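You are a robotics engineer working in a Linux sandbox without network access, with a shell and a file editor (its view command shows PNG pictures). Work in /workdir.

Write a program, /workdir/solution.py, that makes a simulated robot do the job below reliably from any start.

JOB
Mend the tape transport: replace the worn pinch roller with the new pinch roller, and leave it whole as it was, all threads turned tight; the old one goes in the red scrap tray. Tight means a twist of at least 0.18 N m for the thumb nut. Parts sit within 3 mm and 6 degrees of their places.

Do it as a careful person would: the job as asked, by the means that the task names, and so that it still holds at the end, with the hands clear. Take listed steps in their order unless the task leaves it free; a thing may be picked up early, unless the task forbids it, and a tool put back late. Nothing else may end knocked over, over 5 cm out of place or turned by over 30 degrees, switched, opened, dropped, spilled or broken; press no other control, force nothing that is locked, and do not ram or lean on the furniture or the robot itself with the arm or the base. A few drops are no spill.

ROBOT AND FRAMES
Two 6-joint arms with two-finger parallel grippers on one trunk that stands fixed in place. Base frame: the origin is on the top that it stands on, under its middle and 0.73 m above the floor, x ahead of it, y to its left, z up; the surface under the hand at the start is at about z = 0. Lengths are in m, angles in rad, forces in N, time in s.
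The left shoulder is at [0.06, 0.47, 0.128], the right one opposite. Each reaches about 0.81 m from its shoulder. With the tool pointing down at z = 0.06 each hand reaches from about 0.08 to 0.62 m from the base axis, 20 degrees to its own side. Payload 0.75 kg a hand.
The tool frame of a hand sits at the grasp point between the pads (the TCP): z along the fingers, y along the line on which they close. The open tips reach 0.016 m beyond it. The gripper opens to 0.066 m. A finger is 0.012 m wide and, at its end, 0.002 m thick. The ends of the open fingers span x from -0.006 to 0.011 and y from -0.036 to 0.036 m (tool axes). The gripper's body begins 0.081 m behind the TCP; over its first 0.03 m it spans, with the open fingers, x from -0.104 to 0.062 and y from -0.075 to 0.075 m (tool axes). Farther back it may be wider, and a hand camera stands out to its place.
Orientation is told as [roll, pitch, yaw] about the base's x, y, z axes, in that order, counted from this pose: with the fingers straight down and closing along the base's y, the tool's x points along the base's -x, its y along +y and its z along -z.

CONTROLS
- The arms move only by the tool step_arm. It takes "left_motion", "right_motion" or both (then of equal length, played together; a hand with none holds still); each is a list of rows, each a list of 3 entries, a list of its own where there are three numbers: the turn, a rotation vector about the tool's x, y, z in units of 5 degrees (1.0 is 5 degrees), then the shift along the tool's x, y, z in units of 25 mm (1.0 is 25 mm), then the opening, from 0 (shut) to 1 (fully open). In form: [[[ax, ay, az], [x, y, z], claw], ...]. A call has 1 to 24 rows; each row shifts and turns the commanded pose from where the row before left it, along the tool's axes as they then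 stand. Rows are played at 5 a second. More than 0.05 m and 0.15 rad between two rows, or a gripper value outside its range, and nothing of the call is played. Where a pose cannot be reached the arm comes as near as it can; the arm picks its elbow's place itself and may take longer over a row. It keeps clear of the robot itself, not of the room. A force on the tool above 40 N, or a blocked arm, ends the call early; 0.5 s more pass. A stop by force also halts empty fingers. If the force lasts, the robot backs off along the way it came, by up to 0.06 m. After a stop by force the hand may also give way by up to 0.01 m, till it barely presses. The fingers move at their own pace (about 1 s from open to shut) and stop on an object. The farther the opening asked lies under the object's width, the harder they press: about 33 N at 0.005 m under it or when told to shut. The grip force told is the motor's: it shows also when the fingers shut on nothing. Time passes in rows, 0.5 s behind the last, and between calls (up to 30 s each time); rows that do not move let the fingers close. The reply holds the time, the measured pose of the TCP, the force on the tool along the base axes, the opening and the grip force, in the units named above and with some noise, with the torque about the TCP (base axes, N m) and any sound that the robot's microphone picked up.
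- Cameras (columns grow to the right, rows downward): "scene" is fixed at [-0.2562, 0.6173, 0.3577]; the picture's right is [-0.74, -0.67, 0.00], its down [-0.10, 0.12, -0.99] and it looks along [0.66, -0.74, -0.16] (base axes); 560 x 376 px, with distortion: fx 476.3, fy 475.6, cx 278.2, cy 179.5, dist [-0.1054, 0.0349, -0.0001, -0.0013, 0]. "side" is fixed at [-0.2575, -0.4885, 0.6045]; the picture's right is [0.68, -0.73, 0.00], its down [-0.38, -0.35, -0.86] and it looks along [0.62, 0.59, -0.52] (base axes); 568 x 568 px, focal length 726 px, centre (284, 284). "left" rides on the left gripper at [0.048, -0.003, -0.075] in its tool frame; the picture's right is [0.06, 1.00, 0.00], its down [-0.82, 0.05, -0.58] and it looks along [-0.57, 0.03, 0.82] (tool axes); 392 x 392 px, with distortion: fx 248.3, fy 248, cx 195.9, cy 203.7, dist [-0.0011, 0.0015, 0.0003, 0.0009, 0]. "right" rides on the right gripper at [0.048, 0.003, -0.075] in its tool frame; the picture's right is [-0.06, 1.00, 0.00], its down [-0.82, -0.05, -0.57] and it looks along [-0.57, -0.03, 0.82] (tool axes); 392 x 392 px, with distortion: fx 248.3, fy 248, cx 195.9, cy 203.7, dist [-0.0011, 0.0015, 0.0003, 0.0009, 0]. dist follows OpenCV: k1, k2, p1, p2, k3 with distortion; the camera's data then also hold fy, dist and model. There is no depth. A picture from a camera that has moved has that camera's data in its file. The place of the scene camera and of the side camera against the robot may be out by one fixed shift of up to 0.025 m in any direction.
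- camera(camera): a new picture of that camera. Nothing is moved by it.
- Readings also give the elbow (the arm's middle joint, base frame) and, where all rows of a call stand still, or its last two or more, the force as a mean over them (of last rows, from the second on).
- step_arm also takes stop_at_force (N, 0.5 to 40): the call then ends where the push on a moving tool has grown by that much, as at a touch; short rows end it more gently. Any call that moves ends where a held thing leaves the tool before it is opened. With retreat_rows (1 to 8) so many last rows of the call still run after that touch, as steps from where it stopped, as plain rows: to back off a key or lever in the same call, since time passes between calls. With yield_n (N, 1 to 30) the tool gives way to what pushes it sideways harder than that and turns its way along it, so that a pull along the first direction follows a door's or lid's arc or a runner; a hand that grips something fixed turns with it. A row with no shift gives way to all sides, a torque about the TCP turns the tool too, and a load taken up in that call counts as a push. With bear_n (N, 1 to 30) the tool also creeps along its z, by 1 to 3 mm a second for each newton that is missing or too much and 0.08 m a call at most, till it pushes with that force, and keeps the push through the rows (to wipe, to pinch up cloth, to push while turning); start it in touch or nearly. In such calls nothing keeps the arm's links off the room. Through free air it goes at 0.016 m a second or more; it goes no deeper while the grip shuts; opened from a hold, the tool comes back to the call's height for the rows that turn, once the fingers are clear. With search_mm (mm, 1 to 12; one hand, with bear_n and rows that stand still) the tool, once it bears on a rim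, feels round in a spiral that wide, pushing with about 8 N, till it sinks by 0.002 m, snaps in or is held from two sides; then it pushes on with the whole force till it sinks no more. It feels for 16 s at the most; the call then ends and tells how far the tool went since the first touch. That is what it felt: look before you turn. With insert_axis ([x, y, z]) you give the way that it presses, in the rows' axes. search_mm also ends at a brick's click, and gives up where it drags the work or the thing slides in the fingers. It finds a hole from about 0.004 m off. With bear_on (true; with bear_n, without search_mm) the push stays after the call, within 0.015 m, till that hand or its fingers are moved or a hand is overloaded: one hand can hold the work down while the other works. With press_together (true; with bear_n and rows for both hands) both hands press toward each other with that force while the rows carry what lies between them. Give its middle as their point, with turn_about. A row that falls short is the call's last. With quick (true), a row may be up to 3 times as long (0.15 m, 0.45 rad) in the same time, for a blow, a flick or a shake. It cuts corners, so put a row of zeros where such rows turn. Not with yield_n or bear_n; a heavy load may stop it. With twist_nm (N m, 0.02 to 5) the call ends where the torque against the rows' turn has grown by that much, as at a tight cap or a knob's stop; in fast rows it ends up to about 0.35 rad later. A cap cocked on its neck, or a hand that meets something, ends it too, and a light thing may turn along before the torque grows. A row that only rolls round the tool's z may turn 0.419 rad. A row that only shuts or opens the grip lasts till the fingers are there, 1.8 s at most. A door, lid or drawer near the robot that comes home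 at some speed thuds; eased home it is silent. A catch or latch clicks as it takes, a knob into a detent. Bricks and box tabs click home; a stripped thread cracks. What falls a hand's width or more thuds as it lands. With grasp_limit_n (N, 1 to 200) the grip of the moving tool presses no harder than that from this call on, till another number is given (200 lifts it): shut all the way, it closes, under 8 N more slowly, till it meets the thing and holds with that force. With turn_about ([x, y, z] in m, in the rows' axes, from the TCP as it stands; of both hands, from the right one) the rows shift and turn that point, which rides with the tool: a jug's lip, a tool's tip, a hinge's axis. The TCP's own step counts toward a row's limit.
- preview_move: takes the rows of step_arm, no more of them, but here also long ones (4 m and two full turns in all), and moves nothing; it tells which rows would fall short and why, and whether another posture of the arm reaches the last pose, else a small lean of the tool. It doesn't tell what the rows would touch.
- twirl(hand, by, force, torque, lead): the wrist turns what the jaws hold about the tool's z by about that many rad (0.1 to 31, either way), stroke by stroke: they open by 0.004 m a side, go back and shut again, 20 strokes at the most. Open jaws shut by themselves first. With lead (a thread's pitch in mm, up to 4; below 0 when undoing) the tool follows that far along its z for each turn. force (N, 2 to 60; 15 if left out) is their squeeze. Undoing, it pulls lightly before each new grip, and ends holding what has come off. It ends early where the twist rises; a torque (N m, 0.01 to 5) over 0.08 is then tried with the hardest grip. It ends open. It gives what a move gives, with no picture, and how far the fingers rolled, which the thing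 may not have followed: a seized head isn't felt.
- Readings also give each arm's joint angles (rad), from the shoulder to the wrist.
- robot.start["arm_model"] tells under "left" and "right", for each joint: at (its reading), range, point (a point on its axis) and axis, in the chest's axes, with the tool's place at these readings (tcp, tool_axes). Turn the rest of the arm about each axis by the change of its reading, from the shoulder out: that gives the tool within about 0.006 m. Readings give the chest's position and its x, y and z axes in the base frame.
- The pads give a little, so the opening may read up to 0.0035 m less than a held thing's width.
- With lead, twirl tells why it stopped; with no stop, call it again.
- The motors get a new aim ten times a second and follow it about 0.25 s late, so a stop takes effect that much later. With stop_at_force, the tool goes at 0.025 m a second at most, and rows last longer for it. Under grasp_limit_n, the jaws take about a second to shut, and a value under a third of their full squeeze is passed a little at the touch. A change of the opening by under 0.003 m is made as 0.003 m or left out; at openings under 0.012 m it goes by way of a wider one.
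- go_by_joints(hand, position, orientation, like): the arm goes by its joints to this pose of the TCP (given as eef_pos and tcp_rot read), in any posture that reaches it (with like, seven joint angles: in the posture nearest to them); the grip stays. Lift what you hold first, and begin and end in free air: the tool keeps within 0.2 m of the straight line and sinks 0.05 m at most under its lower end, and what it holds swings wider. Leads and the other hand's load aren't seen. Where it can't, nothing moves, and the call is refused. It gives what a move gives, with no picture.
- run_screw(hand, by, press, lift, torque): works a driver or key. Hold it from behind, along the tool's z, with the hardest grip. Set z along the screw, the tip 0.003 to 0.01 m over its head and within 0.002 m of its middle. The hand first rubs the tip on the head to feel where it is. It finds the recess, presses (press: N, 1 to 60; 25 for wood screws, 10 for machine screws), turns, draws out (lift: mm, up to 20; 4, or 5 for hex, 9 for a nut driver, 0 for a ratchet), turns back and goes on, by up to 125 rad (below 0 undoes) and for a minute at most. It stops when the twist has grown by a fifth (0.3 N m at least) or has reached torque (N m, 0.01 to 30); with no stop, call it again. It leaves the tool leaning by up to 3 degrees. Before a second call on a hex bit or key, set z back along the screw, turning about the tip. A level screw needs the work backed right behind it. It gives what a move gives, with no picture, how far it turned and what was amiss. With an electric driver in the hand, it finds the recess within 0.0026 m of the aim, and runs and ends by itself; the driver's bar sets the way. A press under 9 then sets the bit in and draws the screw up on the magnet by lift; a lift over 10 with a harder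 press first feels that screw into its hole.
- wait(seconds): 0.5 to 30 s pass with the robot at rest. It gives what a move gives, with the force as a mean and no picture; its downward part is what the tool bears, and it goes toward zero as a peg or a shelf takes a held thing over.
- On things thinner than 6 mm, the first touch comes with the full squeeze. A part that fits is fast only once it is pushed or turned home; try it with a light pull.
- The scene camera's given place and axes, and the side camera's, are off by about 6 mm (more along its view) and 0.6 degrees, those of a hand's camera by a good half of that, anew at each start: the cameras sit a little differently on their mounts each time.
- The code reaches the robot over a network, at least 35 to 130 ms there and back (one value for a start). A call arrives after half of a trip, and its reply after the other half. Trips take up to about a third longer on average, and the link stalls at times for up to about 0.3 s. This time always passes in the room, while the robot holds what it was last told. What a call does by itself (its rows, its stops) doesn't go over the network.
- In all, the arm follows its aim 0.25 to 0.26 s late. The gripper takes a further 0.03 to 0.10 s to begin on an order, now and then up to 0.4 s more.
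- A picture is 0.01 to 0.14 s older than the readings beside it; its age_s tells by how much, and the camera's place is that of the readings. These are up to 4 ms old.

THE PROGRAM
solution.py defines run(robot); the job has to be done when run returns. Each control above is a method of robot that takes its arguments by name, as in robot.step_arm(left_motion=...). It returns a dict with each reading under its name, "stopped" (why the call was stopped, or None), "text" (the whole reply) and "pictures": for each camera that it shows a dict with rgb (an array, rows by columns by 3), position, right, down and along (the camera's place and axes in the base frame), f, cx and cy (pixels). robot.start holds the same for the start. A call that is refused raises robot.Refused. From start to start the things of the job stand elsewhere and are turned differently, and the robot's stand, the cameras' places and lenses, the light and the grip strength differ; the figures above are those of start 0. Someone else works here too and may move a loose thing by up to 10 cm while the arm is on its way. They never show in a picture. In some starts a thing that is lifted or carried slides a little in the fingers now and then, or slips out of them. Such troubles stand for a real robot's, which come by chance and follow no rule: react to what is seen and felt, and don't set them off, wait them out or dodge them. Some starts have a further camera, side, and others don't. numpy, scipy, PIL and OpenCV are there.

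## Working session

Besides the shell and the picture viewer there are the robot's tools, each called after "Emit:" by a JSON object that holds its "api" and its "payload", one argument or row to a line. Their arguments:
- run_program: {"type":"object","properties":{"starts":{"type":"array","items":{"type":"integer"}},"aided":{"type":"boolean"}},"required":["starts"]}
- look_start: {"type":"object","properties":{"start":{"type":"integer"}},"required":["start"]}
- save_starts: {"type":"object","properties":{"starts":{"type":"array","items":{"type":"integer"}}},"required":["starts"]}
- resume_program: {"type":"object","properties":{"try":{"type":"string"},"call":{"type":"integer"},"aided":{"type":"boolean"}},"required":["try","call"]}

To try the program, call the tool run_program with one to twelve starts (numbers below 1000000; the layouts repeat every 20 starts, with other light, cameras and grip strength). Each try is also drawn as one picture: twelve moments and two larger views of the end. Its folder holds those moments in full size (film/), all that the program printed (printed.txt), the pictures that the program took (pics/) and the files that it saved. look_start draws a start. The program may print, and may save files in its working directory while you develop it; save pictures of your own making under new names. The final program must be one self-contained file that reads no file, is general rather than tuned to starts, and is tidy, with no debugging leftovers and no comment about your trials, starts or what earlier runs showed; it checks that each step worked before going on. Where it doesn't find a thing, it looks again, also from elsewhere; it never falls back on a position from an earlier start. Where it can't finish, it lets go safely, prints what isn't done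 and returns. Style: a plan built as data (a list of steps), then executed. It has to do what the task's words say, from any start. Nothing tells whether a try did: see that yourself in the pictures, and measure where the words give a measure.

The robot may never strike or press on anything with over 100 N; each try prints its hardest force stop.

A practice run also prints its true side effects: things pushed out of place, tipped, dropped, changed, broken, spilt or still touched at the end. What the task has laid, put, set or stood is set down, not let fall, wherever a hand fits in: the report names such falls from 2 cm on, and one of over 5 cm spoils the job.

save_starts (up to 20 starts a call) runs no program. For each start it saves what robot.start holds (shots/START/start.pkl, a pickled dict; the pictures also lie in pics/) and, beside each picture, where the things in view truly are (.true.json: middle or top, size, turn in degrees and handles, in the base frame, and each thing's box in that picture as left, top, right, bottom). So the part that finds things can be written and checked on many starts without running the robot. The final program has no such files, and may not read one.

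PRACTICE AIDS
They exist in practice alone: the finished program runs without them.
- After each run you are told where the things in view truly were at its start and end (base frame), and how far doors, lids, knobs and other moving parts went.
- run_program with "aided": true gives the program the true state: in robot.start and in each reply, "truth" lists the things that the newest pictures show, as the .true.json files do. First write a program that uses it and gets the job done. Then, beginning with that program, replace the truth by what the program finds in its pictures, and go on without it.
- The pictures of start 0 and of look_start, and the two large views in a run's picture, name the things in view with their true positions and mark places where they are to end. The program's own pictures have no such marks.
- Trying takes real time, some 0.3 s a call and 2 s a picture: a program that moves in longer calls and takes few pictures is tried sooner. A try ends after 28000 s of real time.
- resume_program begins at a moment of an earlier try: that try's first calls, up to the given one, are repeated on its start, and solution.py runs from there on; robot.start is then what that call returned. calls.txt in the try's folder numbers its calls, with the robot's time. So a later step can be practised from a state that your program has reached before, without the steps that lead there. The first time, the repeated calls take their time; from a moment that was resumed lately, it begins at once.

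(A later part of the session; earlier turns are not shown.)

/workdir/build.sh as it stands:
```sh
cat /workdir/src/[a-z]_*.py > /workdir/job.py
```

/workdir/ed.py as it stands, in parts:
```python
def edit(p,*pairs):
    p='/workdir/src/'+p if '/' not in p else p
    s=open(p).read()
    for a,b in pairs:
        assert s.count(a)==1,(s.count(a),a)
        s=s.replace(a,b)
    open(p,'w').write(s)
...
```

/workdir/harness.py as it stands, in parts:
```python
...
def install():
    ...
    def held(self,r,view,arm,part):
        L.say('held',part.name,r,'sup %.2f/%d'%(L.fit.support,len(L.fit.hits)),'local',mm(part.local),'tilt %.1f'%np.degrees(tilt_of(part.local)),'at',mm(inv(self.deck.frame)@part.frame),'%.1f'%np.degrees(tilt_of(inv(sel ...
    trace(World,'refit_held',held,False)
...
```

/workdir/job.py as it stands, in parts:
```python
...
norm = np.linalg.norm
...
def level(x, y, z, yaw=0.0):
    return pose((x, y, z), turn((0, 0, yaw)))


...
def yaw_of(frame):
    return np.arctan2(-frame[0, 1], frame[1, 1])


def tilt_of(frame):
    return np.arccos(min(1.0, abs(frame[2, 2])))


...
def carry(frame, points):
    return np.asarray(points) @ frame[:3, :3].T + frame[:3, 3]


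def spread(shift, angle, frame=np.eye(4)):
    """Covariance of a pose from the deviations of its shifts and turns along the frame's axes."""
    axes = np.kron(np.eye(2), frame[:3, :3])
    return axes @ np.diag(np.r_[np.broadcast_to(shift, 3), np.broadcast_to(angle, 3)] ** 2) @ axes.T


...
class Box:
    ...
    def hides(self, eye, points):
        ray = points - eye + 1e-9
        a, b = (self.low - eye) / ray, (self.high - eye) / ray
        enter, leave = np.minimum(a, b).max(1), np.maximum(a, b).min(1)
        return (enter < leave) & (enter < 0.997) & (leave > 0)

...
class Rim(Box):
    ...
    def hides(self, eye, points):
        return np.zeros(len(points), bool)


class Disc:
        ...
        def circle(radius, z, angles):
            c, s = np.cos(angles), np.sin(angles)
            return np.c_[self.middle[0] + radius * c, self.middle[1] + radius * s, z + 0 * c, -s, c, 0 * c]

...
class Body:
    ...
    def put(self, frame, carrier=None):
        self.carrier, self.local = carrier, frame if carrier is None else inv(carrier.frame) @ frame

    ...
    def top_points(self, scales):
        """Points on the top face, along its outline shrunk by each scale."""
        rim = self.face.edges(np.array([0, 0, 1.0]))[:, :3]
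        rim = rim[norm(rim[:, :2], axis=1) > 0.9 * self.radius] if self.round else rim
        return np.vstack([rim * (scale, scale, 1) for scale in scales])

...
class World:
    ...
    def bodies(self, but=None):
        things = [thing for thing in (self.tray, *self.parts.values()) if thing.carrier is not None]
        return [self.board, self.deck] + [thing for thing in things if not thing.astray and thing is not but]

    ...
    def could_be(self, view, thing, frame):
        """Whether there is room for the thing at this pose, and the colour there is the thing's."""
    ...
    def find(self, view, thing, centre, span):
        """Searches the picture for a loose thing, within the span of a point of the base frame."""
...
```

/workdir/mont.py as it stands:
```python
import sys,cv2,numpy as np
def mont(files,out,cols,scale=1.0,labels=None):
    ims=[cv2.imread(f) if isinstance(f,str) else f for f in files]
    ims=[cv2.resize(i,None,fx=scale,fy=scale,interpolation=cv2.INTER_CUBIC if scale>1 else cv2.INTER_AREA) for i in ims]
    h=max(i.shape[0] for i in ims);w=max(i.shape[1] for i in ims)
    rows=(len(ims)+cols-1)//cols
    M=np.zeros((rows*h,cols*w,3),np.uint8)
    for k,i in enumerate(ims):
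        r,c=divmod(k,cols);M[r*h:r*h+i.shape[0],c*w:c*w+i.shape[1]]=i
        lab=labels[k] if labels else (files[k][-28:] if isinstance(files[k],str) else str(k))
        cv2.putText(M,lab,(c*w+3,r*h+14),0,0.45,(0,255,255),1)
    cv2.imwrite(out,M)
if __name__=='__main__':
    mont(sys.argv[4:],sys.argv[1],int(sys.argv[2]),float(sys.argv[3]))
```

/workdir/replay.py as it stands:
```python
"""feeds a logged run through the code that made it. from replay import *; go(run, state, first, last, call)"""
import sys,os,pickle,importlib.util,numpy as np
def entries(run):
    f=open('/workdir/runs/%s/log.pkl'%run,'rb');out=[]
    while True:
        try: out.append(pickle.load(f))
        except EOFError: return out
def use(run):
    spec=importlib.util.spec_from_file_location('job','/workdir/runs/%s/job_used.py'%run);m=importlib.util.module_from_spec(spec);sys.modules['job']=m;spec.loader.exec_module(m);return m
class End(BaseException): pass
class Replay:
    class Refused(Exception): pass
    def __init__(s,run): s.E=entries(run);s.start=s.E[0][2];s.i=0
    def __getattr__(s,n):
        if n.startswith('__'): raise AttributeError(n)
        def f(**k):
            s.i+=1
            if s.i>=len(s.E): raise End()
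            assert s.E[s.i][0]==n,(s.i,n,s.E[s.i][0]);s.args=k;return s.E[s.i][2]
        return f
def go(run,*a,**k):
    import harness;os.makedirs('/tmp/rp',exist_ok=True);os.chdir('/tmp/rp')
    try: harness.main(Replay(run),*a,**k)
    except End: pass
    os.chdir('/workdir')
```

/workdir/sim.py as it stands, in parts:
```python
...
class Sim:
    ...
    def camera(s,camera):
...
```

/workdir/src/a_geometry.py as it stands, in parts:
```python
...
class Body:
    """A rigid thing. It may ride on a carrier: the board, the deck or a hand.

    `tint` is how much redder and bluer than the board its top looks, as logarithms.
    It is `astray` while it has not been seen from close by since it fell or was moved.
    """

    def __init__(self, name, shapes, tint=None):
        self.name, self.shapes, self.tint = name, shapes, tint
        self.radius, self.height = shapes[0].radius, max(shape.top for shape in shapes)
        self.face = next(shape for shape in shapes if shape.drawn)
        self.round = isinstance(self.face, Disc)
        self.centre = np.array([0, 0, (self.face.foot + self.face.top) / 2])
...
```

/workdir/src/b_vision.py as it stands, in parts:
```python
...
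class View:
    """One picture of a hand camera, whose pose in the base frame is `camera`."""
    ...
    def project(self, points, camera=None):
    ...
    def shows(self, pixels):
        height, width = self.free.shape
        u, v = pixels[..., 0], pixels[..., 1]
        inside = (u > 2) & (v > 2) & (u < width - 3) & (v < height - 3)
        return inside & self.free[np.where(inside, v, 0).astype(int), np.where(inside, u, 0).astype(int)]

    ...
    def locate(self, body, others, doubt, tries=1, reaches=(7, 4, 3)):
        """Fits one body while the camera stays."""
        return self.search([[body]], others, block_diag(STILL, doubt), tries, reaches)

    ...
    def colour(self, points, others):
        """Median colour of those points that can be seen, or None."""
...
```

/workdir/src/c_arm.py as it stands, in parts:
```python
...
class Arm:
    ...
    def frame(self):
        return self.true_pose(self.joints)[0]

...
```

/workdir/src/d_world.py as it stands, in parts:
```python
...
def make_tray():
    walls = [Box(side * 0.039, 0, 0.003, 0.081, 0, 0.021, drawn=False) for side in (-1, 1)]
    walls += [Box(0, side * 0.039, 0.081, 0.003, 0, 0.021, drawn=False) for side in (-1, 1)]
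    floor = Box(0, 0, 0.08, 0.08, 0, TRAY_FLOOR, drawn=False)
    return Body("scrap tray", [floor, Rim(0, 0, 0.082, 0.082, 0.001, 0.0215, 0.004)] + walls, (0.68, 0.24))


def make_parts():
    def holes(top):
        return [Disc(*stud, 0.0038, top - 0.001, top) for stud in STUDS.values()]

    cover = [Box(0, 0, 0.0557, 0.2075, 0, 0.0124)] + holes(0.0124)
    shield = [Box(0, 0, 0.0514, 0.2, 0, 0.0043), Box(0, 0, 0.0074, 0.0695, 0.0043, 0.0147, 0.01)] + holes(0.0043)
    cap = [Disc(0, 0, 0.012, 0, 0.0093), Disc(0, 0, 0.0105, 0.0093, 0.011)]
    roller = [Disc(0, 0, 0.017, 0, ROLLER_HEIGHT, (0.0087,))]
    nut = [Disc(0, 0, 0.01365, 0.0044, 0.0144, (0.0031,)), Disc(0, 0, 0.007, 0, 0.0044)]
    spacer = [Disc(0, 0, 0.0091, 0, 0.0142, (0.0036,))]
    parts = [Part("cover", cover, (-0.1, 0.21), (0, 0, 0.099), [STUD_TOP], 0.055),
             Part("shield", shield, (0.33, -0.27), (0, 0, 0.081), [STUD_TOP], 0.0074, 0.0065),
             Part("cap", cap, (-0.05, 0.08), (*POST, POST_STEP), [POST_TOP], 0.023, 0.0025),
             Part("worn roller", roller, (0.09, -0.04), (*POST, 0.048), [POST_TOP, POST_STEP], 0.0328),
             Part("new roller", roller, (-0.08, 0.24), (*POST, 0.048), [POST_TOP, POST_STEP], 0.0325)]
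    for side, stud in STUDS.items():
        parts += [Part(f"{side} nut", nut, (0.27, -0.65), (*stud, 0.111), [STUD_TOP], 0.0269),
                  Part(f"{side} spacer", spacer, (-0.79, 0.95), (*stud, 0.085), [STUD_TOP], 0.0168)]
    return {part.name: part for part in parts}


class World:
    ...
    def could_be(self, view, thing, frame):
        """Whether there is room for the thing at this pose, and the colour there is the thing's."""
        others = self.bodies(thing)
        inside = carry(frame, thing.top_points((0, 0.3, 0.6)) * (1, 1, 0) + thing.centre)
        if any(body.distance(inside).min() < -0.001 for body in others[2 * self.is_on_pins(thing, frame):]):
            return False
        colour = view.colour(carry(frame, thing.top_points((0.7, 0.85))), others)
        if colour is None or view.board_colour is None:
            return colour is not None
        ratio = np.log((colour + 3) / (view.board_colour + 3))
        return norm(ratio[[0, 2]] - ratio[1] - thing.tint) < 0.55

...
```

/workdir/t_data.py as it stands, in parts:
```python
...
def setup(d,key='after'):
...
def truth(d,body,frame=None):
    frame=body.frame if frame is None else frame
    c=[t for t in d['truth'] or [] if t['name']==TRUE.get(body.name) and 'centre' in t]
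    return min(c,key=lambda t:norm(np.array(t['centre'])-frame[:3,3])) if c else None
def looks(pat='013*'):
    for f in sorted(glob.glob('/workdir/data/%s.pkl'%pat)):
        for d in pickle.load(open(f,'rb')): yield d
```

```bash
cd /workdir && sh build.sh && ls -la data runs | head -60; cat sim.py; cat t_find.py; cat pic.py; cat viewfit.py
```

```text
data:
total 682480
drwxr-xr-x  2 agent agent      4096 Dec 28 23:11 .
drwxr-xr-x 11 agent agent      4096 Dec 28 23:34 ..
-rw-r--r--  1 agent agent  84836088 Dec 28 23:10 013_start0.pkl
-rw-r--r--  1 agent agent  38431639 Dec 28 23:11 013_start11.pkl
-rw-r--r--  1 agent agent  43105854 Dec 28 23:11 013_start13.pkl
-rw-r--r--  1 agent agent  12185361 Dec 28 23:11 013_start16.pkl
-rw-r--r--  1 agent agent  92799489 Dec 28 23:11 013_start18.pkl
-rw-r--r--  1 agent agent  81081095 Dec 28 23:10 013_start2.pkl
-rw-r--r--  1 agent agent  79678803 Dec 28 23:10 013_start3.pkl
-rw-r--r--  1 agent agent  74983146 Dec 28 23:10 013_start5.pkl
-rw-r--r--  1 agent agent 113902823 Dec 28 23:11 013_start7.pkl
-rw-r--r--  1 agent agent  77794772 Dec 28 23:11 013_start8.pkl

runs:
total 132
drwxr-xr-x 33 agent agent 4096 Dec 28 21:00 .
drwxr-xr-x 11 agent agent 4096 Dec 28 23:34 ..
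drwxr-xr-x  4 agent agent 4096 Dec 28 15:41 002_start0
drwxr-xr-x  4 agent agent 4096 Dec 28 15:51 003_start0
drwxr-xr-x  4 agent agent 4096 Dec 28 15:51 003_start1
drwxr-xr-x  4 agent agent 4096 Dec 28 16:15 004_start0
drwxr-xr-x  4 agent agent 4096 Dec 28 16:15 004_start1
drwxr-xr-x  4 agent agent 4096 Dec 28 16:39 005_start0
drwxr-xr-x  4 agent agent 4096 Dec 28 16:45 005_start2
drwxr-xr-x  4 agent agent 4096 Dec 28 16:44 005_start5
drwxr-xr-x  4 agent agent 4096 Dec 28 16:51 005_start8
drwxr-xr-x  4 agent agent 4096 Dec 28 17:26 006_start0
drwxr-xr-x  4 agent agent 4096 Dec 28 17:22 006_start2
drwxr-xr-x  4 agent agent 4096 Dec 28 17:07 006_start3
drwxr-xr-x  4 agent agent 4096 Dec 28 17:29 006_start5
drwxr-xr-x  4 agent agent 4096 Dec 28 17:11 006_start6
drwxr-xr-x  4 agent agent 4096 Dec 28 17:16 006_start8
drwxr-xr-x  4 agent agent 4096 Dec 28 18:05 007_start0
drwxr-xr-x  4 agent agent 4096 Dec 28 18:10 008_start0
drwxr-xr-x  4 agent agent 4096 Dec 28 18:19 009_start0
drwxr-xr-x  4 agent agent 4096 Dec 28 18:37 010_start0
drwxr-xr-x  4 agent agent 4096 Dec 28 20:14 011_start0
drwxr-xr-x  4 agent agent 4096 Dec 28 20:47 012_start0
drwxr-xr-x  4 agent agent 4096 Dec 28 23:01 013_start0
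drwxr-xr-x  4 agent agent 4096 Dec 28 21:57 013_start11
drwxr-xr-x  4 agent agent 4096 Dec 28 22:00 013_start13
drwxr-xr-x  4 agent agent 4096 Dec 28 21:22 013_start16
drwxr-xr-x  4 agent agent 4096 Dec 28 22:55 013_start18
drwxr-xr-x  4 agent agent 4096 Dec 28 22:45 013_start2
drwxr-xr-x  4 agent agent 4096 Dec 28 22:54 013_start3
drwxr-xr-x  4 agent agent 4096 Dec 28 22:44 013_start5
drwxr-xr-x  4 agent agent 4096 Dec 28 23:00 013_start7
drwxr-xr-x  4 agent agent 4096 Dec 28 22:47 013_start8
"""offline stand-in: kinematic arms, painted pictures, crude contacts. python3 sim.py LAYOUT [first last step]"""
import pickle,sys,os,json,glob,time,numpy as np
sys.path.insert(0,'/workdir')
import job
from job import *
COL={'board':(200,170,110),'tape transport':(70,72,78)}
def truths(n):
    T={}
    for f in glob.glob('/workdir/shots/%d/pics/*.true.json'%n):
        for t in json.load(open(f))['things']:
            if 'centre' in t:T[t['name']]=t
    return T
class Sim:
    class Refused(Exception): pass
    def __init__(s,n):
        s.start=pickle.load(open('/workdir/shots/%d/start.pkl'%n,'rb'));T=truths(n);rng=s.rng=np.random.default_rng(n)
        s.A={h:Arm(s,h) for h in('left','right')};s.W=W=World(s.A);s.t=0;s.calls=0;s.pics=0
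        c=T['tape transport']['centre'];W.board.put(level(c[0],c[1],0));W.deck.put(level(c[0],c[1],0))
        t=T.get('red scrap tray',dict(centre=(.43,c[1]-.265),foot_top_z=[.009],yaw=-90));W.tray.put(level(*t['centre'][:2],t['foot_top_z'][0],np.radians(t['yaw']+90)),W.board)
        t=T['new pinch roller'];W.parts['new roller'].put(level(*t['centre'][:2],.009 if t['foot_top_z'][0]>.005 else 0),W.board)
        for a in s.A.values():
            a.errors[:6]=rng.multivariate_normal(np.zeros(6),a.first_doubt()[:6,:6]*.6);a.cmd=a.told.copy();a.held=None
        s.turns={'left nut':0.,'right nut':0.};s.cap_fast=True;s.r=dict(s.start);s.slips={}
    def on_pins(s,p,frame):
        l=inv(s.W.deck.frame)@frame
        pins=np.array([p.seat[:2,3]] if p.round else list(STUDS.values()))
        if 'nut' in p.name or 'spacer' in p.name: pins=np.array(list(STUDS.values()))
        h=carry(l,p.holes);d=max(norm(pins-x[:2],axis=1).min() for x in h)
        return d,h[:,2].min()
    def lowest(s,p,frame,was):
        "lowest allowed height of the underside"
        d,z=s.on_pins(p,frame)
        if d<.012:
            inside=was<p.entries[0]-.001
            if d<.0012 or inside:
                if 'nut' in p.name: return .111+min(s.turns[p.name],6.15)*.001
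                return p.seat[2,3]+(.0012 if p.name=='cap' and not s.cap_fast else 0)
            return p.entries[0]
        x,y,_=carry(inv(s.W.board.frame),frame[:3,3])
        return s.W.floor_at(p,x,y)
    def row(s,a,cl,k):
        qc,ok=a.solve(a.forward,a.cmd,a.joints);assert ok
        assert abs(qc[5])<3.08,qc
        q=np.clip(a.joints,qc-DEAD_BAND,qc+DEAD_BAND);p=a.held;stop=None;z0=a.frame[2,3]
        if (q<a.limits[:,0]).any() or (q>a.limits[:,1]).any(): print('LIMIT',a.side,q)
        f,J=a.true_pose(q);force=(f[2,3]-z0)/(J[2]**2/STIFFNESS).sum()
        if p is not None:
            was=s.on_pins(p,p.frame)[1];d=s.on_pins(p,p.frame)[0];dz=0;z=s.on_pins(p,f@p.local)[1]
            if 'nut' in p.name and d<.003 and was<.1175:
                t=s.turns[p.name];dt=-a.roll_sense*(q[5]-a.joints[5])/TURN
                if t+dt<0:
                    tq=-(t+dt)*TURN*10.4;dt=-t;q[5]=a.joints[5]-a.roll_sense*dt*TURN;s.torque[p.name]=max(s.torque.get(p.name,0),tq)
                    if tq>k.get('twist_nm',9): stop='the torque grew by the amount asked'
                s.turns[p.name]=min(t+dt,6.15)
                if s.turns[p.name]<6.14: dz=.111+s.turns[p.name]*.001-z;p.local[2,3]-=dz;dz=0
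            elif 'roller' in p.name and d<.003 and s.W.parts['cap'].carrier is s.W.deck and s.cap_fast:
                if force>15: s.cap_fast=False;c=s.W.parts['cap'];c.carrier,c.local=p,level(0,0,p.height)
                else: dz=was-z
            if 'nut' in p.name and d<.003 and s.turns[p.name]<6.14 and abs(f[2,3]-z0)>.002:
                p.local=inv(a.frame)@p.frame;p.local[2,3]-=(f[2,3]-z0)*0;dz=z0-f[2,3]
                p.local=inv(a.frame)@pose(carry(s.W.deck.frame,(*p.seat[:2,3],.111+s.turns[p.name]*.001)),p.frame[:3,:3])
            elif not dz: dz=max(0,s.lowest(p,f@p.local,was)-z)
            side=np.zeros(3)
            if was<p.entries[0]-.001 and d<.003:
                side=(p.frame-a.true_pose(q)[0]@p.local)[:3,3]*(1,1,0)
            if dz or side.any(): q=a.solve(a.true_pose,nudged(a.true_pose(q)[0],np.r_[side+(0,0,dz),0,0,0]),q)[0]
        elif a.opening<.003:
            c=s.W.parts['cap'];tip=carry(inv(c.frame),carry(f,(.004,0,TIP)))
            if norm(tip[:2])<.04 and tip[2]<c.height:
                if -force>15: s.cap_fast=True;c.local=c.seat;tip=carry(inv(c.frame),carry(f,(.004,0,TIP)))
                q=a.solve(a.true_pose,raised(f,max(0,c.height-tip[2])),q)[0]
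        a.joints=q;want=cl*.066
        if a.held is not None and want>a.held.width+.001: s.drop(a)
        if a.held is None and want<a.opening:
            for p in sorted(s.W.parts.values(),key=lambda p:-p.frame[2,3]):
                l=inv(a.frame)@p.frame
                if p.carrier not in s.A.values() and want<p.width<a.opening+.001 and abs(l[0,3]-.004)<.01 and abs(l[1,3])<.006 and -.008<l[2,3]-TIP<p.height:
                    l[1,3]=0;p.carrier,p.local,a.held=a,l,p;s.say('took',p.name,(l[:3,3]*1e3).round(1));break
        a.opening=a.held.width if a.held is not None else want
        if a.held is not None and a.held.name in s.slips and a.held.frame[2,3]<.1 and s.on_pins(a.held,a.held.frame)[0]>s.slips[a.held.name]:
            del s.slips[a.held.name];s.drop(a);a.opening=want;stop='the held thing left the tool'
        pts=carry(a.frame,gripper_points(a.opening))
        for b in s.W.bodies():
            if b is not a.held and b.distance(pts).min()<-.002: s.say('COLLISION',a.side,b.name,round(b.distance(pts).min(),4))
        if a.held is not None:
            pts=carry(a.held.frame,a.held.top_points((1,))*(1,1,0))
            for b in s.W.bodies():
                if b is not a.held and b.distance(pts).min()<-.002: s.say('LOAD COLLISION',a.held.name,b.name,round(b.distance(pts).min(),4))
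        return stop
    torque={};last=None
    def say(s,*a):
        if a[:3]!=s.last and not(a[0] in('took','left') and 'nut' in a[1] and 0<s.turns[a[1]]<6.14): print('   sim t=%.0f'%s.t,*a,flush=True)
        s.last=a[:3]
    def drop(s,a):
        p=a.held;a.held=None;d,z=s.on_pins(p,p.frame);low=s.lowest(p,p.frame,z);f=p.frame;p.carrier=s.W.board
        s.say('left',p.name,'fall %.1f mm'%((z-low)*1e3),'off pin %.1f'%(d*1e3),f[:3,3].round(3))
        if d<.012: l=inv(s.W.deck.frame)@f;p.carrier,p.local=s.W.deck,level(*p.seat[:2,3],low,yaw_of(l) if p.round else round(yaw_of(l)/np.pi)*np.pi)
        else: p.put(level(*f[:2,3],low,yaw_of(f)),s.W.board)
    def step_arm(s,**k):
        r=dict(s.r);r['stopped']=None;r['text']='';s.calls+=1;s.t+=.6;r['pictures']={}
        for h,a in s.A.items():
            rows=k.get(h+'_motion')
            if not rows: continue
            assert len(rows)<=24
            for tr,sh,cl in rows:
                tr=np.radians(np.array(tr)*5);sh=np.array(sh)*.025;assert 0<=cl<=1
                if norm(sh)>.05 or norm(tr)>(.419 if not sh.any() and not tr[:2].any() else .15): raise s.Refused('row %s %s'%(tr,sh))
                s.t+=.2 if tr.any() or sh.any() or abs(cl*.066-a.opening)<.003 else .7
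                a.cmd=a.cmd@pose(sh,turn(tr));r['stopped']=s.row(a,cl,k)
                if r['stopped']: a.cmd=a.forward(a.joints)[0];break
            f=a.forward(a.joints)[0];r[h+'_eef_pos']=f[:3,3];r[h+'_tcp_rot']=Rotation.from_matrix(f[:3,:3]@DOWN).as_euler('xyz')
            r[h+'_joint angles']=np.insert(a.joints,2,0);r[h+'_gripper_width']=a.opening
        r['t']=s.t;s.r=r;return r
    def camera(s,camera):
        a=s.A[camera];p=dict(s.start['pictures'][camera]);c=a.forward(a.joints)[0]@a.mount;s.calls+=1;s.pics+=1;s.t+=.15
        p.update(position=c[:3,3],right=c[:3,0],down=c[:3,1],along=c[:3,2]);v=View(p);v.camera=a.frame@a.mount
        im=np.zeros((784,784,3),np.uint8)+np.uint8((40,80,60));S=[]
        for b in s.W.bodies():
            col=np.array(COL.get(b.name) or np.array(COL['board'])*np.exp((b.tint[0],0,b.tint[1]))*{'cover':1.1,'cap':.8,'shield':.45}.get(b.name,.25 if 'roller' in b.name else .5))
            for i,sh in enumerate(b.shapes):
                if isinstance(sh,Rim): continue
                if isinstance(sh,Disc): an=np.linspace(0,TURN,40);u=np.c_[np.cos(an),np.sin(an)];xy=sh.middle+sh.radius*u;foot=sh.foot
                else:
                    co=np.array([sh.low[:2],(sh.low[0],sh.high[1]),sh.high[:2],(sh.high[0],sh.low[1]),sh.low[:2]]);xy=np.vstack([np.linspace(co[j],co[j+1],30) for j in range(4)]);foot=sh.low[2]
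                P=lambda xy,z:carry(b.frame,np.c_[xy,np.full(len(xy),z)])
                k=1 if i==0 else 1.3 if b is s.W.tray else 2 if b is s.W.deck else .4
                S.append((P(xy,sh.top)[:,2].mean()-(.02 if b is s.W.deck and i==0 else 0),[(np.vstack([P(xy,foot),P(xy,sh.top)]),col*k*.55),(P(xy,sh.top),col*k)]+[(P(sh.middle+r*u,sh.top),col*(2.2 if col.mean()<60 else .3)) for r in getattr(sh,'rings',())]))
        for _,polys in sorted(S,key=lambda e:e[0]):
            for pts,col in polys:
                q=carry(inv(v.camera),pts);q=q[q[:,2]>.012]
                if len(q)>2: cv2.fillConvexPoly(im,cv2.convexHull(np.round(((v.centre+v.focal*q[:,:2]/q[:,2:])*2+.5)*16).astype(np.int32)),np.clip(col,0,255).tolist(),8,4)
        p['rgb']=np.clip(cv2.resize(im,(392,392),interpolation=cv2.INTER_AREA)+s.rng.normal(0,2,(392,392,3)),0,255).astype(np.uint8);p['dist']=np.zeros(5)
        s.pic=p['rgb'];return {'pictures':{camera:p}}
def nofingers(self,view): self.mount=self.told_mount.copy()
Arm.find_fingers=nofingers
if __name__=='__main__':
    np.set_printoptions(precision=3,suppress=True,linewidth=200)
    n=int(sys.argv[1]);first=int(sys.argv[2]) if len(sys.argv)>2 else 0
    if first: S,J=pickle.load(open('/tmp/sim%d_%d.pkl'%(n,first),'rb'))
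    else: S=Sim(n);J=Job(S)
    for e in sys.argv[3:]: exec(e)
    for i,step in list(enumerate(PLAN))[first:]:
        pickle.dump((S,J),open('/tmp/sim%d_%d.pkl'%(n,i),'wb'));t,c,p,w=S.t,S.calls,S.pics,time.time()
        ok=J.attempt(*step);print(i,step[0].__name__,*step[1:],ok,'t %.0f calls %d pics %d cpu %.0f'%(S.t-t,S.calls-c,S.pics-p,time.time()-w),flush=True)
        if not ok: cv2.imwrite('v/a.png',S.pic[::-1,::-1,::-1]);break
    print(S.t,S.calls,S.pics,S.turns,S.torque,S.cap_fast)
import sys,pickle,time,json,glob
from job import *
from mont import mont
np.set_printoptions(precision=3,suppress=True,linewidth=200)
def draw(view,fits,k=1):
    im=view.rgb[...,::-1].copy();im=cv2.resize(im,None,fx=k,fy=k,interpolation=cv2.INTER_CUBIC)
    for f in fits:
        for u,g in zip(f.pixels,f.hits): cv2.circle(im,tuple(np.round((u+.5)*k-.5).astype(int).tolist()),1,(0,255,0) if g else (0,0,255),-1)
    return cv2.rotate(im,cv2.ROTATE_180)
class R:
    def __init__(s,n): s.start=pickle.load(open('shots/%d/start.pkl'%n,'rb'))
    def camera(s,camera): return s.start
if __name__=='__main__':
  ims=[]
  for n in range(20):
    for h in('left','right'):
        r=R(n);A={k:Arm(r,k) for k in('left','right')};W=World(A);t=time.time();v=A[h].picture();ok=W.find_transport(v,A[h])
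        f=W.fit_scene(v,A[h],1);print(n,h,ok,W.deck.frame[:3,3],round(yaw_of(W.deck.frame),3),round(f.support,2),f.hits[f.owners==2].sum(),'mount',A[h].mount is not A[h].told_mount,round(time.time()-t,1))
        if n<6: ims.append(draw(v,[f]))
  mont(ims,'v/a.png',4)
"python3 pic.py RUN first_call cols scale crop(x0,y0,x1,y1 or -) calls..."
import sys,cv2,numpy as np
from replay import entries
from mont import mont
run,first,cols,k,crop=sys.argv[1],int(sys.argv[2]),int(sys.argv[3]),float(sys.argv[4]),sys.argv[5]
E=entries(run);ims=[];lab=[]
for c in sys.argv[6:]:
    i=int(c)-first
    while E[i][0]!='camera': i-=1
    im=E[i][2]['pictures'][E[i][1]['camera']]['rgb'][::-1,::-1,::-1]
    if crop!='-': x0,y0,x1,y1=map(int,crop.split(','));im=im[y0:y1,x0:x1]
    ims.append(np.uint8(255*(im/255.)**.75));lab.append(str(i+first))
mont(ims,'v/a.png',cols,k,lab)
"""python3 viewfit.py RUN calls... : replays a run and draws the scene fits (and locate fits) at these camera calls; keeps (view, world copy) in /tmp/vf_RUN_call.pkl"""
import sys,os,pickle,copy,cv2,numpy as np
import replay
def grab(run,calls):
    job=replay.use(run);import harness
    E=replay.entries(run)
    import glob
    sts=sorted((pickle.load(open(f,'rb'))[0],int(f[-6:-4])) for f in glob.glob('/workdir/runs/%s/state_*.pkl'%run))
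    got={}
    old=job.World.look
    def look(self,arm):
        rs={k:a.robot for k,a in self.arms.items()}
        n=harness.L.n+1
        if n in calls:
            for a in self.arms.values(): a.robot=None
            before=copy.deepcopy(self)
            for k,a in self.arms.items(): a.robot=rs[k]
        v=old(self,arm)
        if n in calls:
            got[n]=(before,arm.side,E[n][2],v,self.fit_scene(v,arm,1))
            if n==goal[0]: raise replay.End()
        return v
    job.World.look=look
    goal=[0];installed=[0]
    oi=harness.install
    def inst():
        if not installed[0]: oi();installed[0]=1
    harness.install=inst
    for c in sorted(calls):
        if c in got: continue
        n0,i=max(s for s in sts if s[0]<c);goal[0]=c
        r=replay.Replay(run);r.i=n0
        os.makedirs('/tmp/rp',exist_ok=True);os.chdir('/tmp/rp')
        try: harness.main(r,run,i,99)
        except replay.End: pass
        os.chdir('/workdir')
    return got
def draw(view,fits,k=1):
    im=np.uint8(255*(view.rgb[...,::-1]/255.)**.75);im=cv2.resize(im,None,fx=k,fy=k,interpolation=cv2.INTER_CUBIC)
    for f in fits:
        for u,g in zip(f.pixels,f.hits): cv2.circle(im,tuple(np.round((u+.5)*k-.5).astype(int).tolist()),2,(0,255,0) if g else (0,0,255),-1)
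    return cv2.rotate(im,cv2.ROTATE_180)
if __name__=='__main__':
    run=sys.argv[1];calls=list(map(int,sys.argv[2:]));got=grab(run,calls)
    for c in calls: cv2.imwrite('/tmp/vf_%s_%d.png'%(run,c),draw(got[c][3],[got[c][4]]))
```

```bash
cd /workdir && cat > t_v1.py <<'EOF'
"find() on recorded looks: python3 t_v1.py names stride mode [pattern]"
from t_data import *
names=sys.argv[1].split(',');stride=int(sys.argv[2]);mode=sys.argv[3];pat=sys.argv[4] if len(sys.argv)>4 else '013*'
rng=np.random.default_rng(0);cnt={};res=[]
for d in looks(pat):
    for name in names:
        name=name.replace('_',' ')
        c,f,u=d['after'][name]
        if c!='board': continue
        if mode=='fresh' and not (u is None or u): continue
        W,v,h=setup(d);thing=W.parts.get(name,W.tray)
        t=truth(d,thing)
        if t is None or norm(np.array(t['centre'][:2])-thing.frame[:2,3])>.012: continue
        pts=carry(thing.frame,thing.top_points((1,)));vis=v.shows(v.project(pts))
        for b in W.bodies(thing): vis&=~b.hides(v.camera[:3,3],pts,b.frame)
        if vis.mean()<.75: continue
        k=(d['run'],name);cnt[k]=cnt.get(k,0)+1
        if (cnt[k]-1)%stride: continue
        dist=norm(v.camera[:3,3]-thing.frame[:3,3]);was=thing.frame.copy()
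        if mode!='fresh': thing.astray=True;thing.untouched=False
        centre=was[:3,3]+np.r_[rng.uniform(-.08,.08,2),0];thing.put(level(*centre,yaw_of(was)+rng.uniform(-.5,.5)*(not thing.round)),W.board)
        if mode=='fresh': thing.carrier=None
        t0=time.time();ok=W.find(v,thing,centre,.22 if mode=='fresh' else .14);dt=time.time()-t0
        e=(thing.frame-was)[:3,3]*1e3
        good=ok and norm(e)<6 and abs(tilt_of(thing.frame)-tilt_of(was))<.3
        res.append((name,dist,ok,good))
        if not good: print(d['run'],d['n'],name,'dist %.2f vis %.2f'%(dist,vis.mean()),ok,e if ok else '','up %.2f'%thing.frame[2,2] if ok else '','%.1fs'%dt,flush=True)
for name in sorted({r[0] for r in res}):
    for lo,hi in((0,.19),(.19,.27),(.27,.35),(.35,1)):
        R_=[r for r in res if r[0]==name and lo<=r[1]<hi]
        if R_: print(name,lo,hi,'n',len(R_),'good',sum(r[3] for r in R_),'wrong',sum(r[2] and not r[3] for r in R_))
print('last time %.1f'%dt)
EOF
export OMP_NUM_THREADS=1; (timeout 550 python3 t_v1.py new_roller 3 fresh > /tmp/o1 2>&1 &) ; timeout 550 python3 t_v1.py scrap_tray 3 fresh > /tmp/o2 2>&1; sleep 20; cat /tmp/o1 /tmp/o2
```

```text
013_start11 294 new roller dist 0.16 vis 1.00 False   0.7s
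013_start11 310 new roller dist 0.16 vis 1.00 True [235.7 -62.    8.8] up 1.00 0.7s
013_start11 326 new roller dist 0.16 vis 1.00 False   0.7s
013_start18 270 new roller dist 0.12 vis 1.00 False   0.6s
new roller 0 0.19 n 12 good 8 wrong 1
new roller 0.27 0.35 n 3 good 3 wrong 0
new roller 0.35 1 n 4 good 4 wrong 0
last time 0.6
013_start18 592 scrap tray dist 0.37 vis 0.82 False   0.3s
013_start2 666 scrap tray dist 0.47 vis 1.00 False   0.3s
013_start3 510 scrap tray dist 0.39 vis 1.00 False   0.2s
013_start7 635 scrap tray dist 0.35 vis 0.84 False   0.2s
013_start8 487 scrap tray dist 0.39 vis 1.00 False   0.2s
scrap tray 0.19 0.27 n 9 good 9 wrong 0
scrap tray 0.27 0.35 n 10 good 10 wrong 0
scrap tray 0.35 1 n 12 good 7 wrong 0
last time 0.2
```

```bash
cd /workdir && cat > t_show.py <<'EOF'
"python3 t_show.py name scale run:call ... : draws locate at the recorded belief"
from t_data import *
from mont import mont
def get(run,n):
    for d in pickle.load(open('/workdir/data/%s.pkl'%run,'rb')):
        if d['n']==n: return d
def draw(v,fits,k=1,crop=None):
    im=np.uint8(255*(v.rgb[...,::-1]/255.)**.6);im=cv2.resize(im,None,fx=k,fy=k,interpolation=cv2.INTER_CUBIC)
    for f in fits:
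        for u,g in zip(f.pixels,f.hits): cv2.circle(im,tuple(np.round((u+.5)*k-.5).astype(int).tolist()),1,(0,255,0) if g else (0,0,255),-1)
    if crop is not None:
        c,h=crop;im=cv2.getRectSubPix(im,(int(2*h*k),int(2*h*k)),(float(c[0]*k),float(c[1]*k)))
    return cv2.rotate(im,cv2.ROTATE_180)
if __name__=='__main__':
    name=sys.argv[1].replace('_',' ');h=int(sys.argv[2]);ims=[];lab=[]
    for a in sys.argv[3:]:
        run,n=a.split(':');d=get('013_start'+run if '_' not in run else run,int(n));W,v,hd=setup(d);t=W.parts.get(name,W.tray)
        f=v.locate(t,W.bodies(t),spread((.004,.004,.0005),(.003,.003,.001 if t.round else .05)),8)
        c=v.project(carry(t.frame,t.centre));ims.append(draw(v,[f],190/h,(c,h)));lab.append('%s %.2f %d'%(a,f.support,len(f.hits)))
        col=v.colour(carry(f.frames[1],t.top_points((0.7, 0.85))),W.bodies(t));print(a,col,v.board_colour,W.could_be(v,t,f.frames[1]))
    mont(ims,'v/a.png',4,1,lab)
EOF
export OMP_NUM_THREADS=1; python3 t_show.py new_roller 60 11:294 11:310 11:326 18:270 && cp v/a.png v/b.png && python3 t_show.py scrap_tray 60 18:592 2:666 3:510 7:635 && python3 mont.py v/c.png 1 1 v/b.png v/a.png
```

```text
11:294 [2.  2.1 1.5] [159.6 137.8  92.3] True
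11:310 [2.3 2.  1.6] [159.3 137.4  91.7] True
11:326 [2.1 1.9 1.5] [158.8 136.9  91.2] True
18:270 [34.4 30.2 25. ] [209.1 170.9 112.2] True
18:592 [103.8  28.   18.9] [193.2 163.9 108.4] False
2:666 [109.3  32.1  23.3] [183.3 156.5 108.6] False
3:510 [96.7 26.4 19.3] [177.4 147.2  96. ] False
7:635 [111.8  29.1  20.6] [182.5 146.8  97.4] False
```

View /workdir/v/c.png

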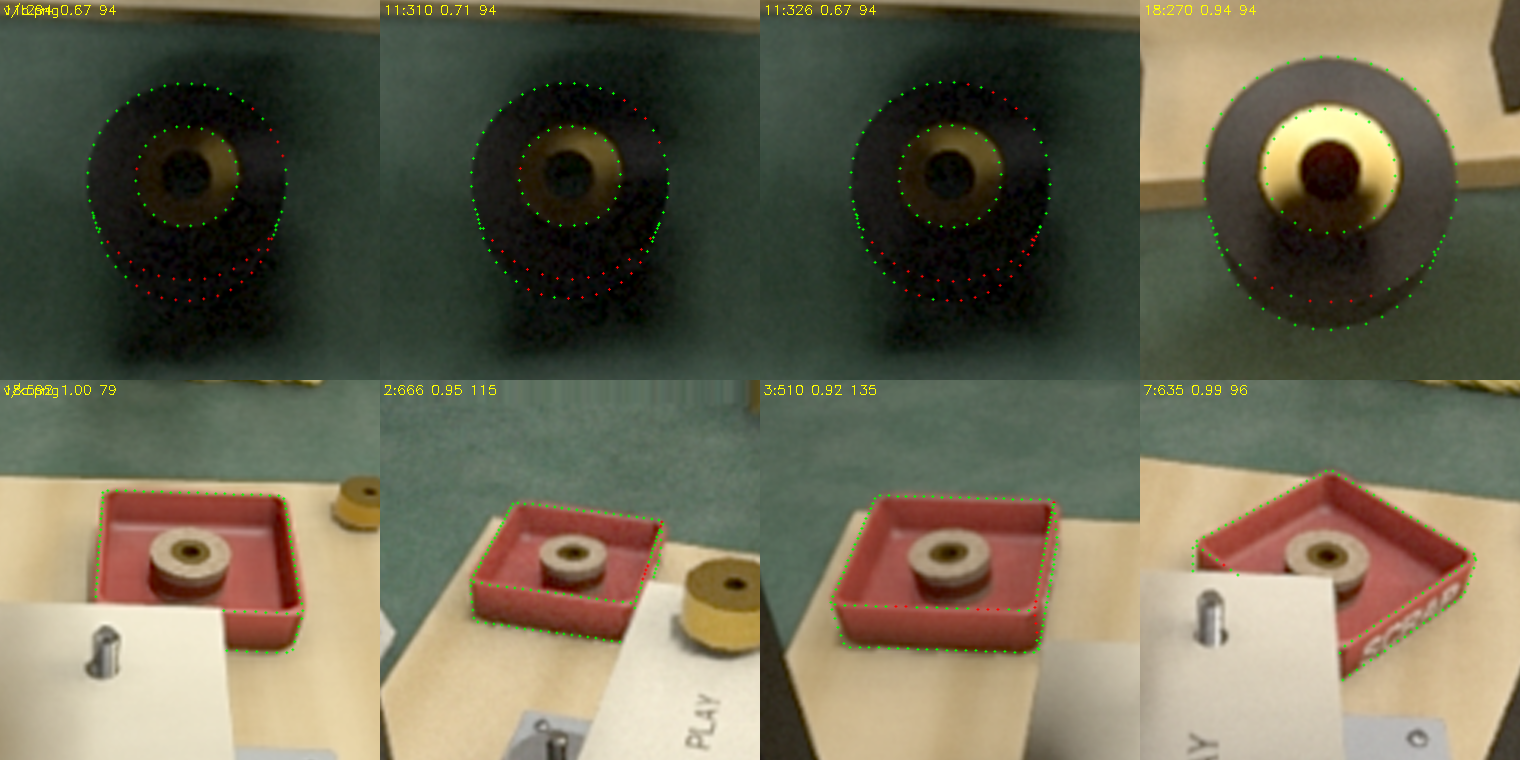

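```bash
cd /workdir && cat > t_dbg.py <<'EOF'
from t_show import *
def dbg(run,n,name,fresh=True,off=(0,0),span=.14):
    d=get('013_start%s'%run if '_' not in str(run) else run,n);W,v,h=setup(d);thing=W.parts.get(name,W.tray);was=thing.frame.copy()
    if not fresh: thing.astray=True;thing.untouched=False
    centre=was[:3,3]+(*off,0);thing.put(level(*centre),W.board)
    fits=[];old=View.locate
    def loc(self,*a,**k): f=old(self,*a,**k);fits.append(f);return f
    View.locate=loc;t0=time.time();ok=W.find(v,thing,centre,span);View.locate=old
    print(run,n,name,ok,(thing.frame-was)[:3,3]*1e3,'up %.2f'%thing.frame[2,2],'was up %.2f'%was[2,2],'%.1fs'%(time.time()-t0),truth(d,thing,was) and truth(d,thing,was)['tilt'])
    fits.sort(key=lambda f:-f.merit)
    for f in fits[:5]: print('   ',(f.frames[1]-was)[:3,3]*1e3,'up %.2f'%f.frames[1][2,2],'sup %.2f/%d'%(f.support,len(f.hits)),'merit %.0f'%f.merit,W.could_be(v,thing,f.frames[1]))
    return draw(v,fits[:3],1.3)
if __name__=='__main__':
    mont([dbg(11,310,'new roller',off=(.06,-.04),span=.22),dbg(18,270,'new roller')],'v/a.png',2)
EOF
export OMP_NUM_THREADS=1; python3 t_dbg.py
```

```text
11 310 new roller True [235.2 -61.8   9. ] up 1.00 was up 1.00 0.7s 0
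    [235.2 -61.8   9. ] up 1.00 sup 0.73/98 merit 45 True
    [235.2 -61.8   9. ] up 1.00 sup 0.73/98 merit 45 True
    [-0.1  0.   0.3] up 1.00 sup 0.69/94 merit 36 True
    [-0.1  0.   0.3] up 1.00 sup 0.69/94 merit 36 True
    [237.9 -99.7   9.2] up 1.00 sup 0.46/95 merit -7 True
18 270 new roller True [ 0.4 -0.  -0.3] up 0.92 was up 0.92 0.6s 23
    [ 0.4 -0.  -0.3] up 0.92 sup 0.92/92 merit 77 True
    [ 15.7 -62.4   1.8] up 1.00 sup 0.37/46 merit -12 True
    [137.5  41.6   2. ] up 1.00 sup 0.41/74 merit -15 True
    [ 1.5 -0.2 -5.7] up 1.00 sup 0.43/96 merit -22 True
    [87.6 40.4  1.8] up 1.00 sup 0.17/48 merit -32 True
```

View /workdir/v/a.png

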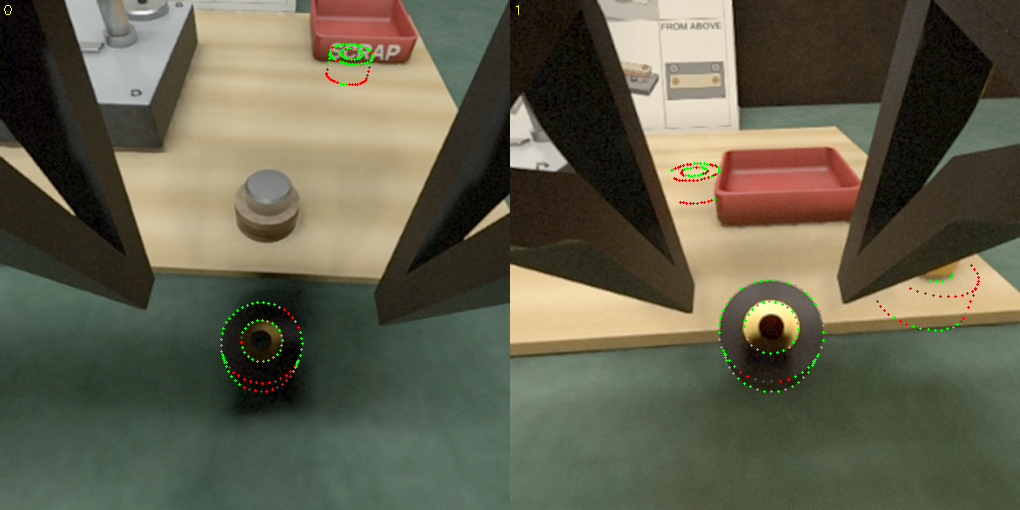

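```bash
cd /workdir && cat > t_col.py <<'EOF'
from t_data import *
S={}
for d in looks(sys.argv[1] if len(sys.argv)>1 else '013*'):
    W=None
    for name,(c,f,u) in d['after'].items():
        if name in('board','tape transport') or c not in('board',): continue
        if W is None: W,v,h=setup(d)
        thing=W.parts.get(name,W.tray);t=truth(d,thing)
        if t is None or norm(np.array(t['centre'][:2])-thing.frame[:2,3])>.008 or v.board_colour is None: continue
        pts=carry(thing.frame,thing.top_points((1,)));vis=v.shows(v.project(pts))
        for b in W.bodies(thing): vis&=~b.hides(v.camera[:3,3],pts,b.frame)
        if vis.mean()<.75: continue
        k=name.split()[-1] if 'roller' not in name else name
        if len(S.setdefault((k,d['run']),[]))>25: continue
        fit=v.locate(thing,W.bodies(thing),spread((.003,.003,.0005),(.003,.003,.001 if thing.round else .03)),1)
        if fit.support<.6: continue
        col=v.colour(carry(fit.frames[1],thing.top_points((0.7,0.85))),W.bodies(thing))
        if col is None: continue
        r=np.log((col+3)/(v.board_colour+3));S[(k,d['run'])].append((r[0]-r[1],r[2]-r[1],r[1],fit.support,norm(v.camera[:3,3]-thing.frame[:3,3])))
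np.set_printoptions(precision=2)
for k in sorted({k for k,_ in S}):
    A=np.array([x for (kk,_),l in S.items() if kk==k for x in l])
    print(k,len(A));print('   r',np.percentile(A[:,0],[0,5,50,95,100]),'b',np.percentile(A[:,1],[0,5,50,95,100]),'g',np.percentile(A[:,2],[0,5,50,95,100]))
    for lo,hi in((0,.19),(.19,.27),(.27,.35),(.35,1)):
        m=(A[:,4]>=lo)&(A[:,4]<hi)
        if m.any(): print('     sup',lo,m.sum(),np.percentile(A[m,3],[0,10,50,100]))
EOF
export OMP_NUM_THREADS=1; time python3 t_col.py
```

```text
cap 56
   r [-0.18 -0.16 -0.1   0.02  0.07] b [-0.37 -0.09  0.18  0.35  0.42] g [-2.44 -2.31 -1.43 -0.1   0.05]
     sup 0 50 [0.78 0.85 0.91 0.97]
     sup 0.19 6 [0.8  0.82 0.86 0.9 ]
cover 19
   r [-0.12 -0.12 -0.11 -0.1  -0.1 ] b [0.17 0.21 0.23 0.25 0.26] g [0.29 0.29 0.35 0.44 0.46]
     sup 0.19 18 [0.83 0.87 0.99 1.  ]
     sup 0.27 1 [0.99 0.99 0.99 0.99]
new roller 69
   r [-0.16 -0.14 -0.08 -0.04 -0.04] b [0.16 0.19 0.23 0.33 0.43] g [-3.38 -3.12 -1.91 -1.18 -1.03]
     sup 0 52 [0.63 0.78 0.9  1.  ]
     sup 0.19 3 [0.82 0.82 0.82 0.99]
     sup 0.27 8 [0.91 0.92 0.93 0.95]
     sup 0.35 6 [0.84 0.86 0.94 0.98]
nut 174
   r [0.07 0.09 0.17 0.34 0.5 ] b [-1.15 -0.93 -0.66 -0.37 -0.15] g [-2.79 -2.68 -1.44 -0.75 -0.29]
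     sup 0 101 [0.75 0.83 0.94 1.  ]
     sup 0.19 12 [0.87 0.96 0.98 1.  ]
     sup 0.27 2 [0.97 0.97 0.98 0.99]
     sup 0.35 59 [0.79 0.84 0.95 1.  ]
shield 6
   r [0.35 0.35 0.36 0.37 0.38] b [-0.42 -0.4  -0.33 -0.31 -0.31] g [-1.1  -1.1  -1.08 -1.06 -1.06]
     sup 0 6 [0.95 0.96 0.98 0.99]
spacer 77
   r [-0.99 -0.89 -0.78 -0.62 -0.37] b [0.73 0.86 0.95 1.05 1.09] g [-1.7  -1.55 -1.26 -0.87 -0.63]
     sup 0 75 [0.96 0.98 1.   1.  ]
     sup 0.19 2 [0.98 0.98 0.98 0.98]
tray 76
   r [0.45 0.78 0.94 1.15 1.23] b [0.03 0.06 0.16 0.24 0.31] g [-1.84 -1.71 -1.38 -1.12 -0.69]
     sup 0 4 [0.86 0.88 0.94 0.97]
     sup 0.19 23 [0.77 0.81 0.92 1.  ]
     sup 0.27 23 [0.81 0.86 0.92 0.99]
     sup 0.35 26 [0.81 0.85 0.91 1.  ]
worn roller 125
   r [-0.01  0.    0.05  0.12  0.19] b [-0.19 -0.12  0.03  0.13  0.16] g [-2.65 -1.63 -0.77 -0.22 -0.04]
     sup 0 77 [0.65 0.75 0.87 1.  ]
     sup 0.19 12 [0.92 0.94 1.   1.  ]
     sup 0.27 6 [0.99 0.99 1.   1.  ]
     sup 0.35 30 [0.97 0.98 1.   1.  ]
real	0m32.293s
user	0m31.052s
sys	0m0.931s
```

```bash
cd /workdir && cat ed.py && python3 - <<'EOF'
from ed import *
edit('a_geometry.py',('''    `tint` is how much redder and bluer than the board its top looks, as logarithms.
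''','''    `tint` is how much redder, bluer and at most lighter than the board its top looks, as logarithms.
'''))
edit('d_world.py',('walls, (0.68, 0.24))','walls, (0.88, 0.17, -0.2))'),
('cover, (-0.1, 0.21),','cover, (-0.1, 0.21, 1.0),'),('shield, (0.33, -0.27),','shield, (0.33, -0.27, 0.3),'),('cap, (-0.05, 0.08),','cap, (-0.07, 0.12, 1.0),'),
('roller, (0.09, -0.04),','roller, (0.07, 0.0, 0.5),'),('roller, (-0.08, 0.24),','roller, (-0.08, 0.24, -0.65),'),('nut, (0.27, -0.65),','nut, (0.22, -0.65, 0.6),'),('spacer, (-0.79, 0.95),','spacer, (-0.79, 0.95, 0.0),'),
('return norm(ratio[[0, 2]] - ratio[1] - thing.tint) < 0.55','return norm(ratio[[0, 2]] - ratio[1] - thing.tint[:2]) < 0.55 and ratio[1] < thing.tint[2]'))
EOF
sh build.sh; export OMP_NUM_THREADS=1; (timeout 560 python3 t_v1.py cap,worn_roller,new_roller,shield,cover 5 fallen > /tmp/o1 2>&1 &) ; timeout 560 python3 t_v1.py left_nut,right_nut,left_spacer,right_spacer 9 fallen > /tmp/o2 2>&1; sleep 5; cat /tmp/o1 /tmp/o2
```

```text
def edit(p,*pairs):
    p='/workdir/src/'+p if '/' not in p else p
    s=open(p).read()
    for a,b in pairs:
        assert s.count(a)==1,(s.count(a),a)
        s=s.replace(a,b)
    open(p,'w').write(s)
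def cut(p,a,b,new):
    p='/workdir/src/'+p;s=open(p).read();i=s.index(a);j=s.index(b,i+1) if b else len(s)
    open(p,'w').write(s[:i]+new+s[j:])
013_start0 192 cover dist 0.23 vis 0.84 True [ 7.5 -0.4  0.9] up 1.00 0.9s
013_start11 294 new roller dist 0.16 vis 1.00 False   3.0s
013_start11 303 worn roller dist 0.24 vis 1.00 True [-72.4   0.3  -8.6] up 1.00 3.3s
013_start11 319 worn roller dist 0.24 vis 1.00 True [-72.4   0.5  -8.6] up 1.00 4.1s
013_start18 526 cover dist 0.25 vis 0.84 True [164.7 -86.1 -13. ] up 0.97 0.9s
013_start2 280 worn roller dist 0.13 vis 0.88 True [152.8 -37.   53.9] up -0.00 3.2s
013_start7 853 left nut dist 0.16 vis 1.00 True [ 4.7  1.4 -4.9] up 0.95 2.3s
left nut 0 0.19 n 15 good 14 wrong 1
left nut 0.19 0.27 n 1 good 1 wrong 0
left nut 0.35 1 n 4 good 4 wrong 0
left spacer 0 0.19 n 9 good 9 wrong 0
right nut 0 0.19 n 11 good 11 wrong 0
right spacer 0 0.19 n 9 good 9 wrong 0
last time 4.3
```

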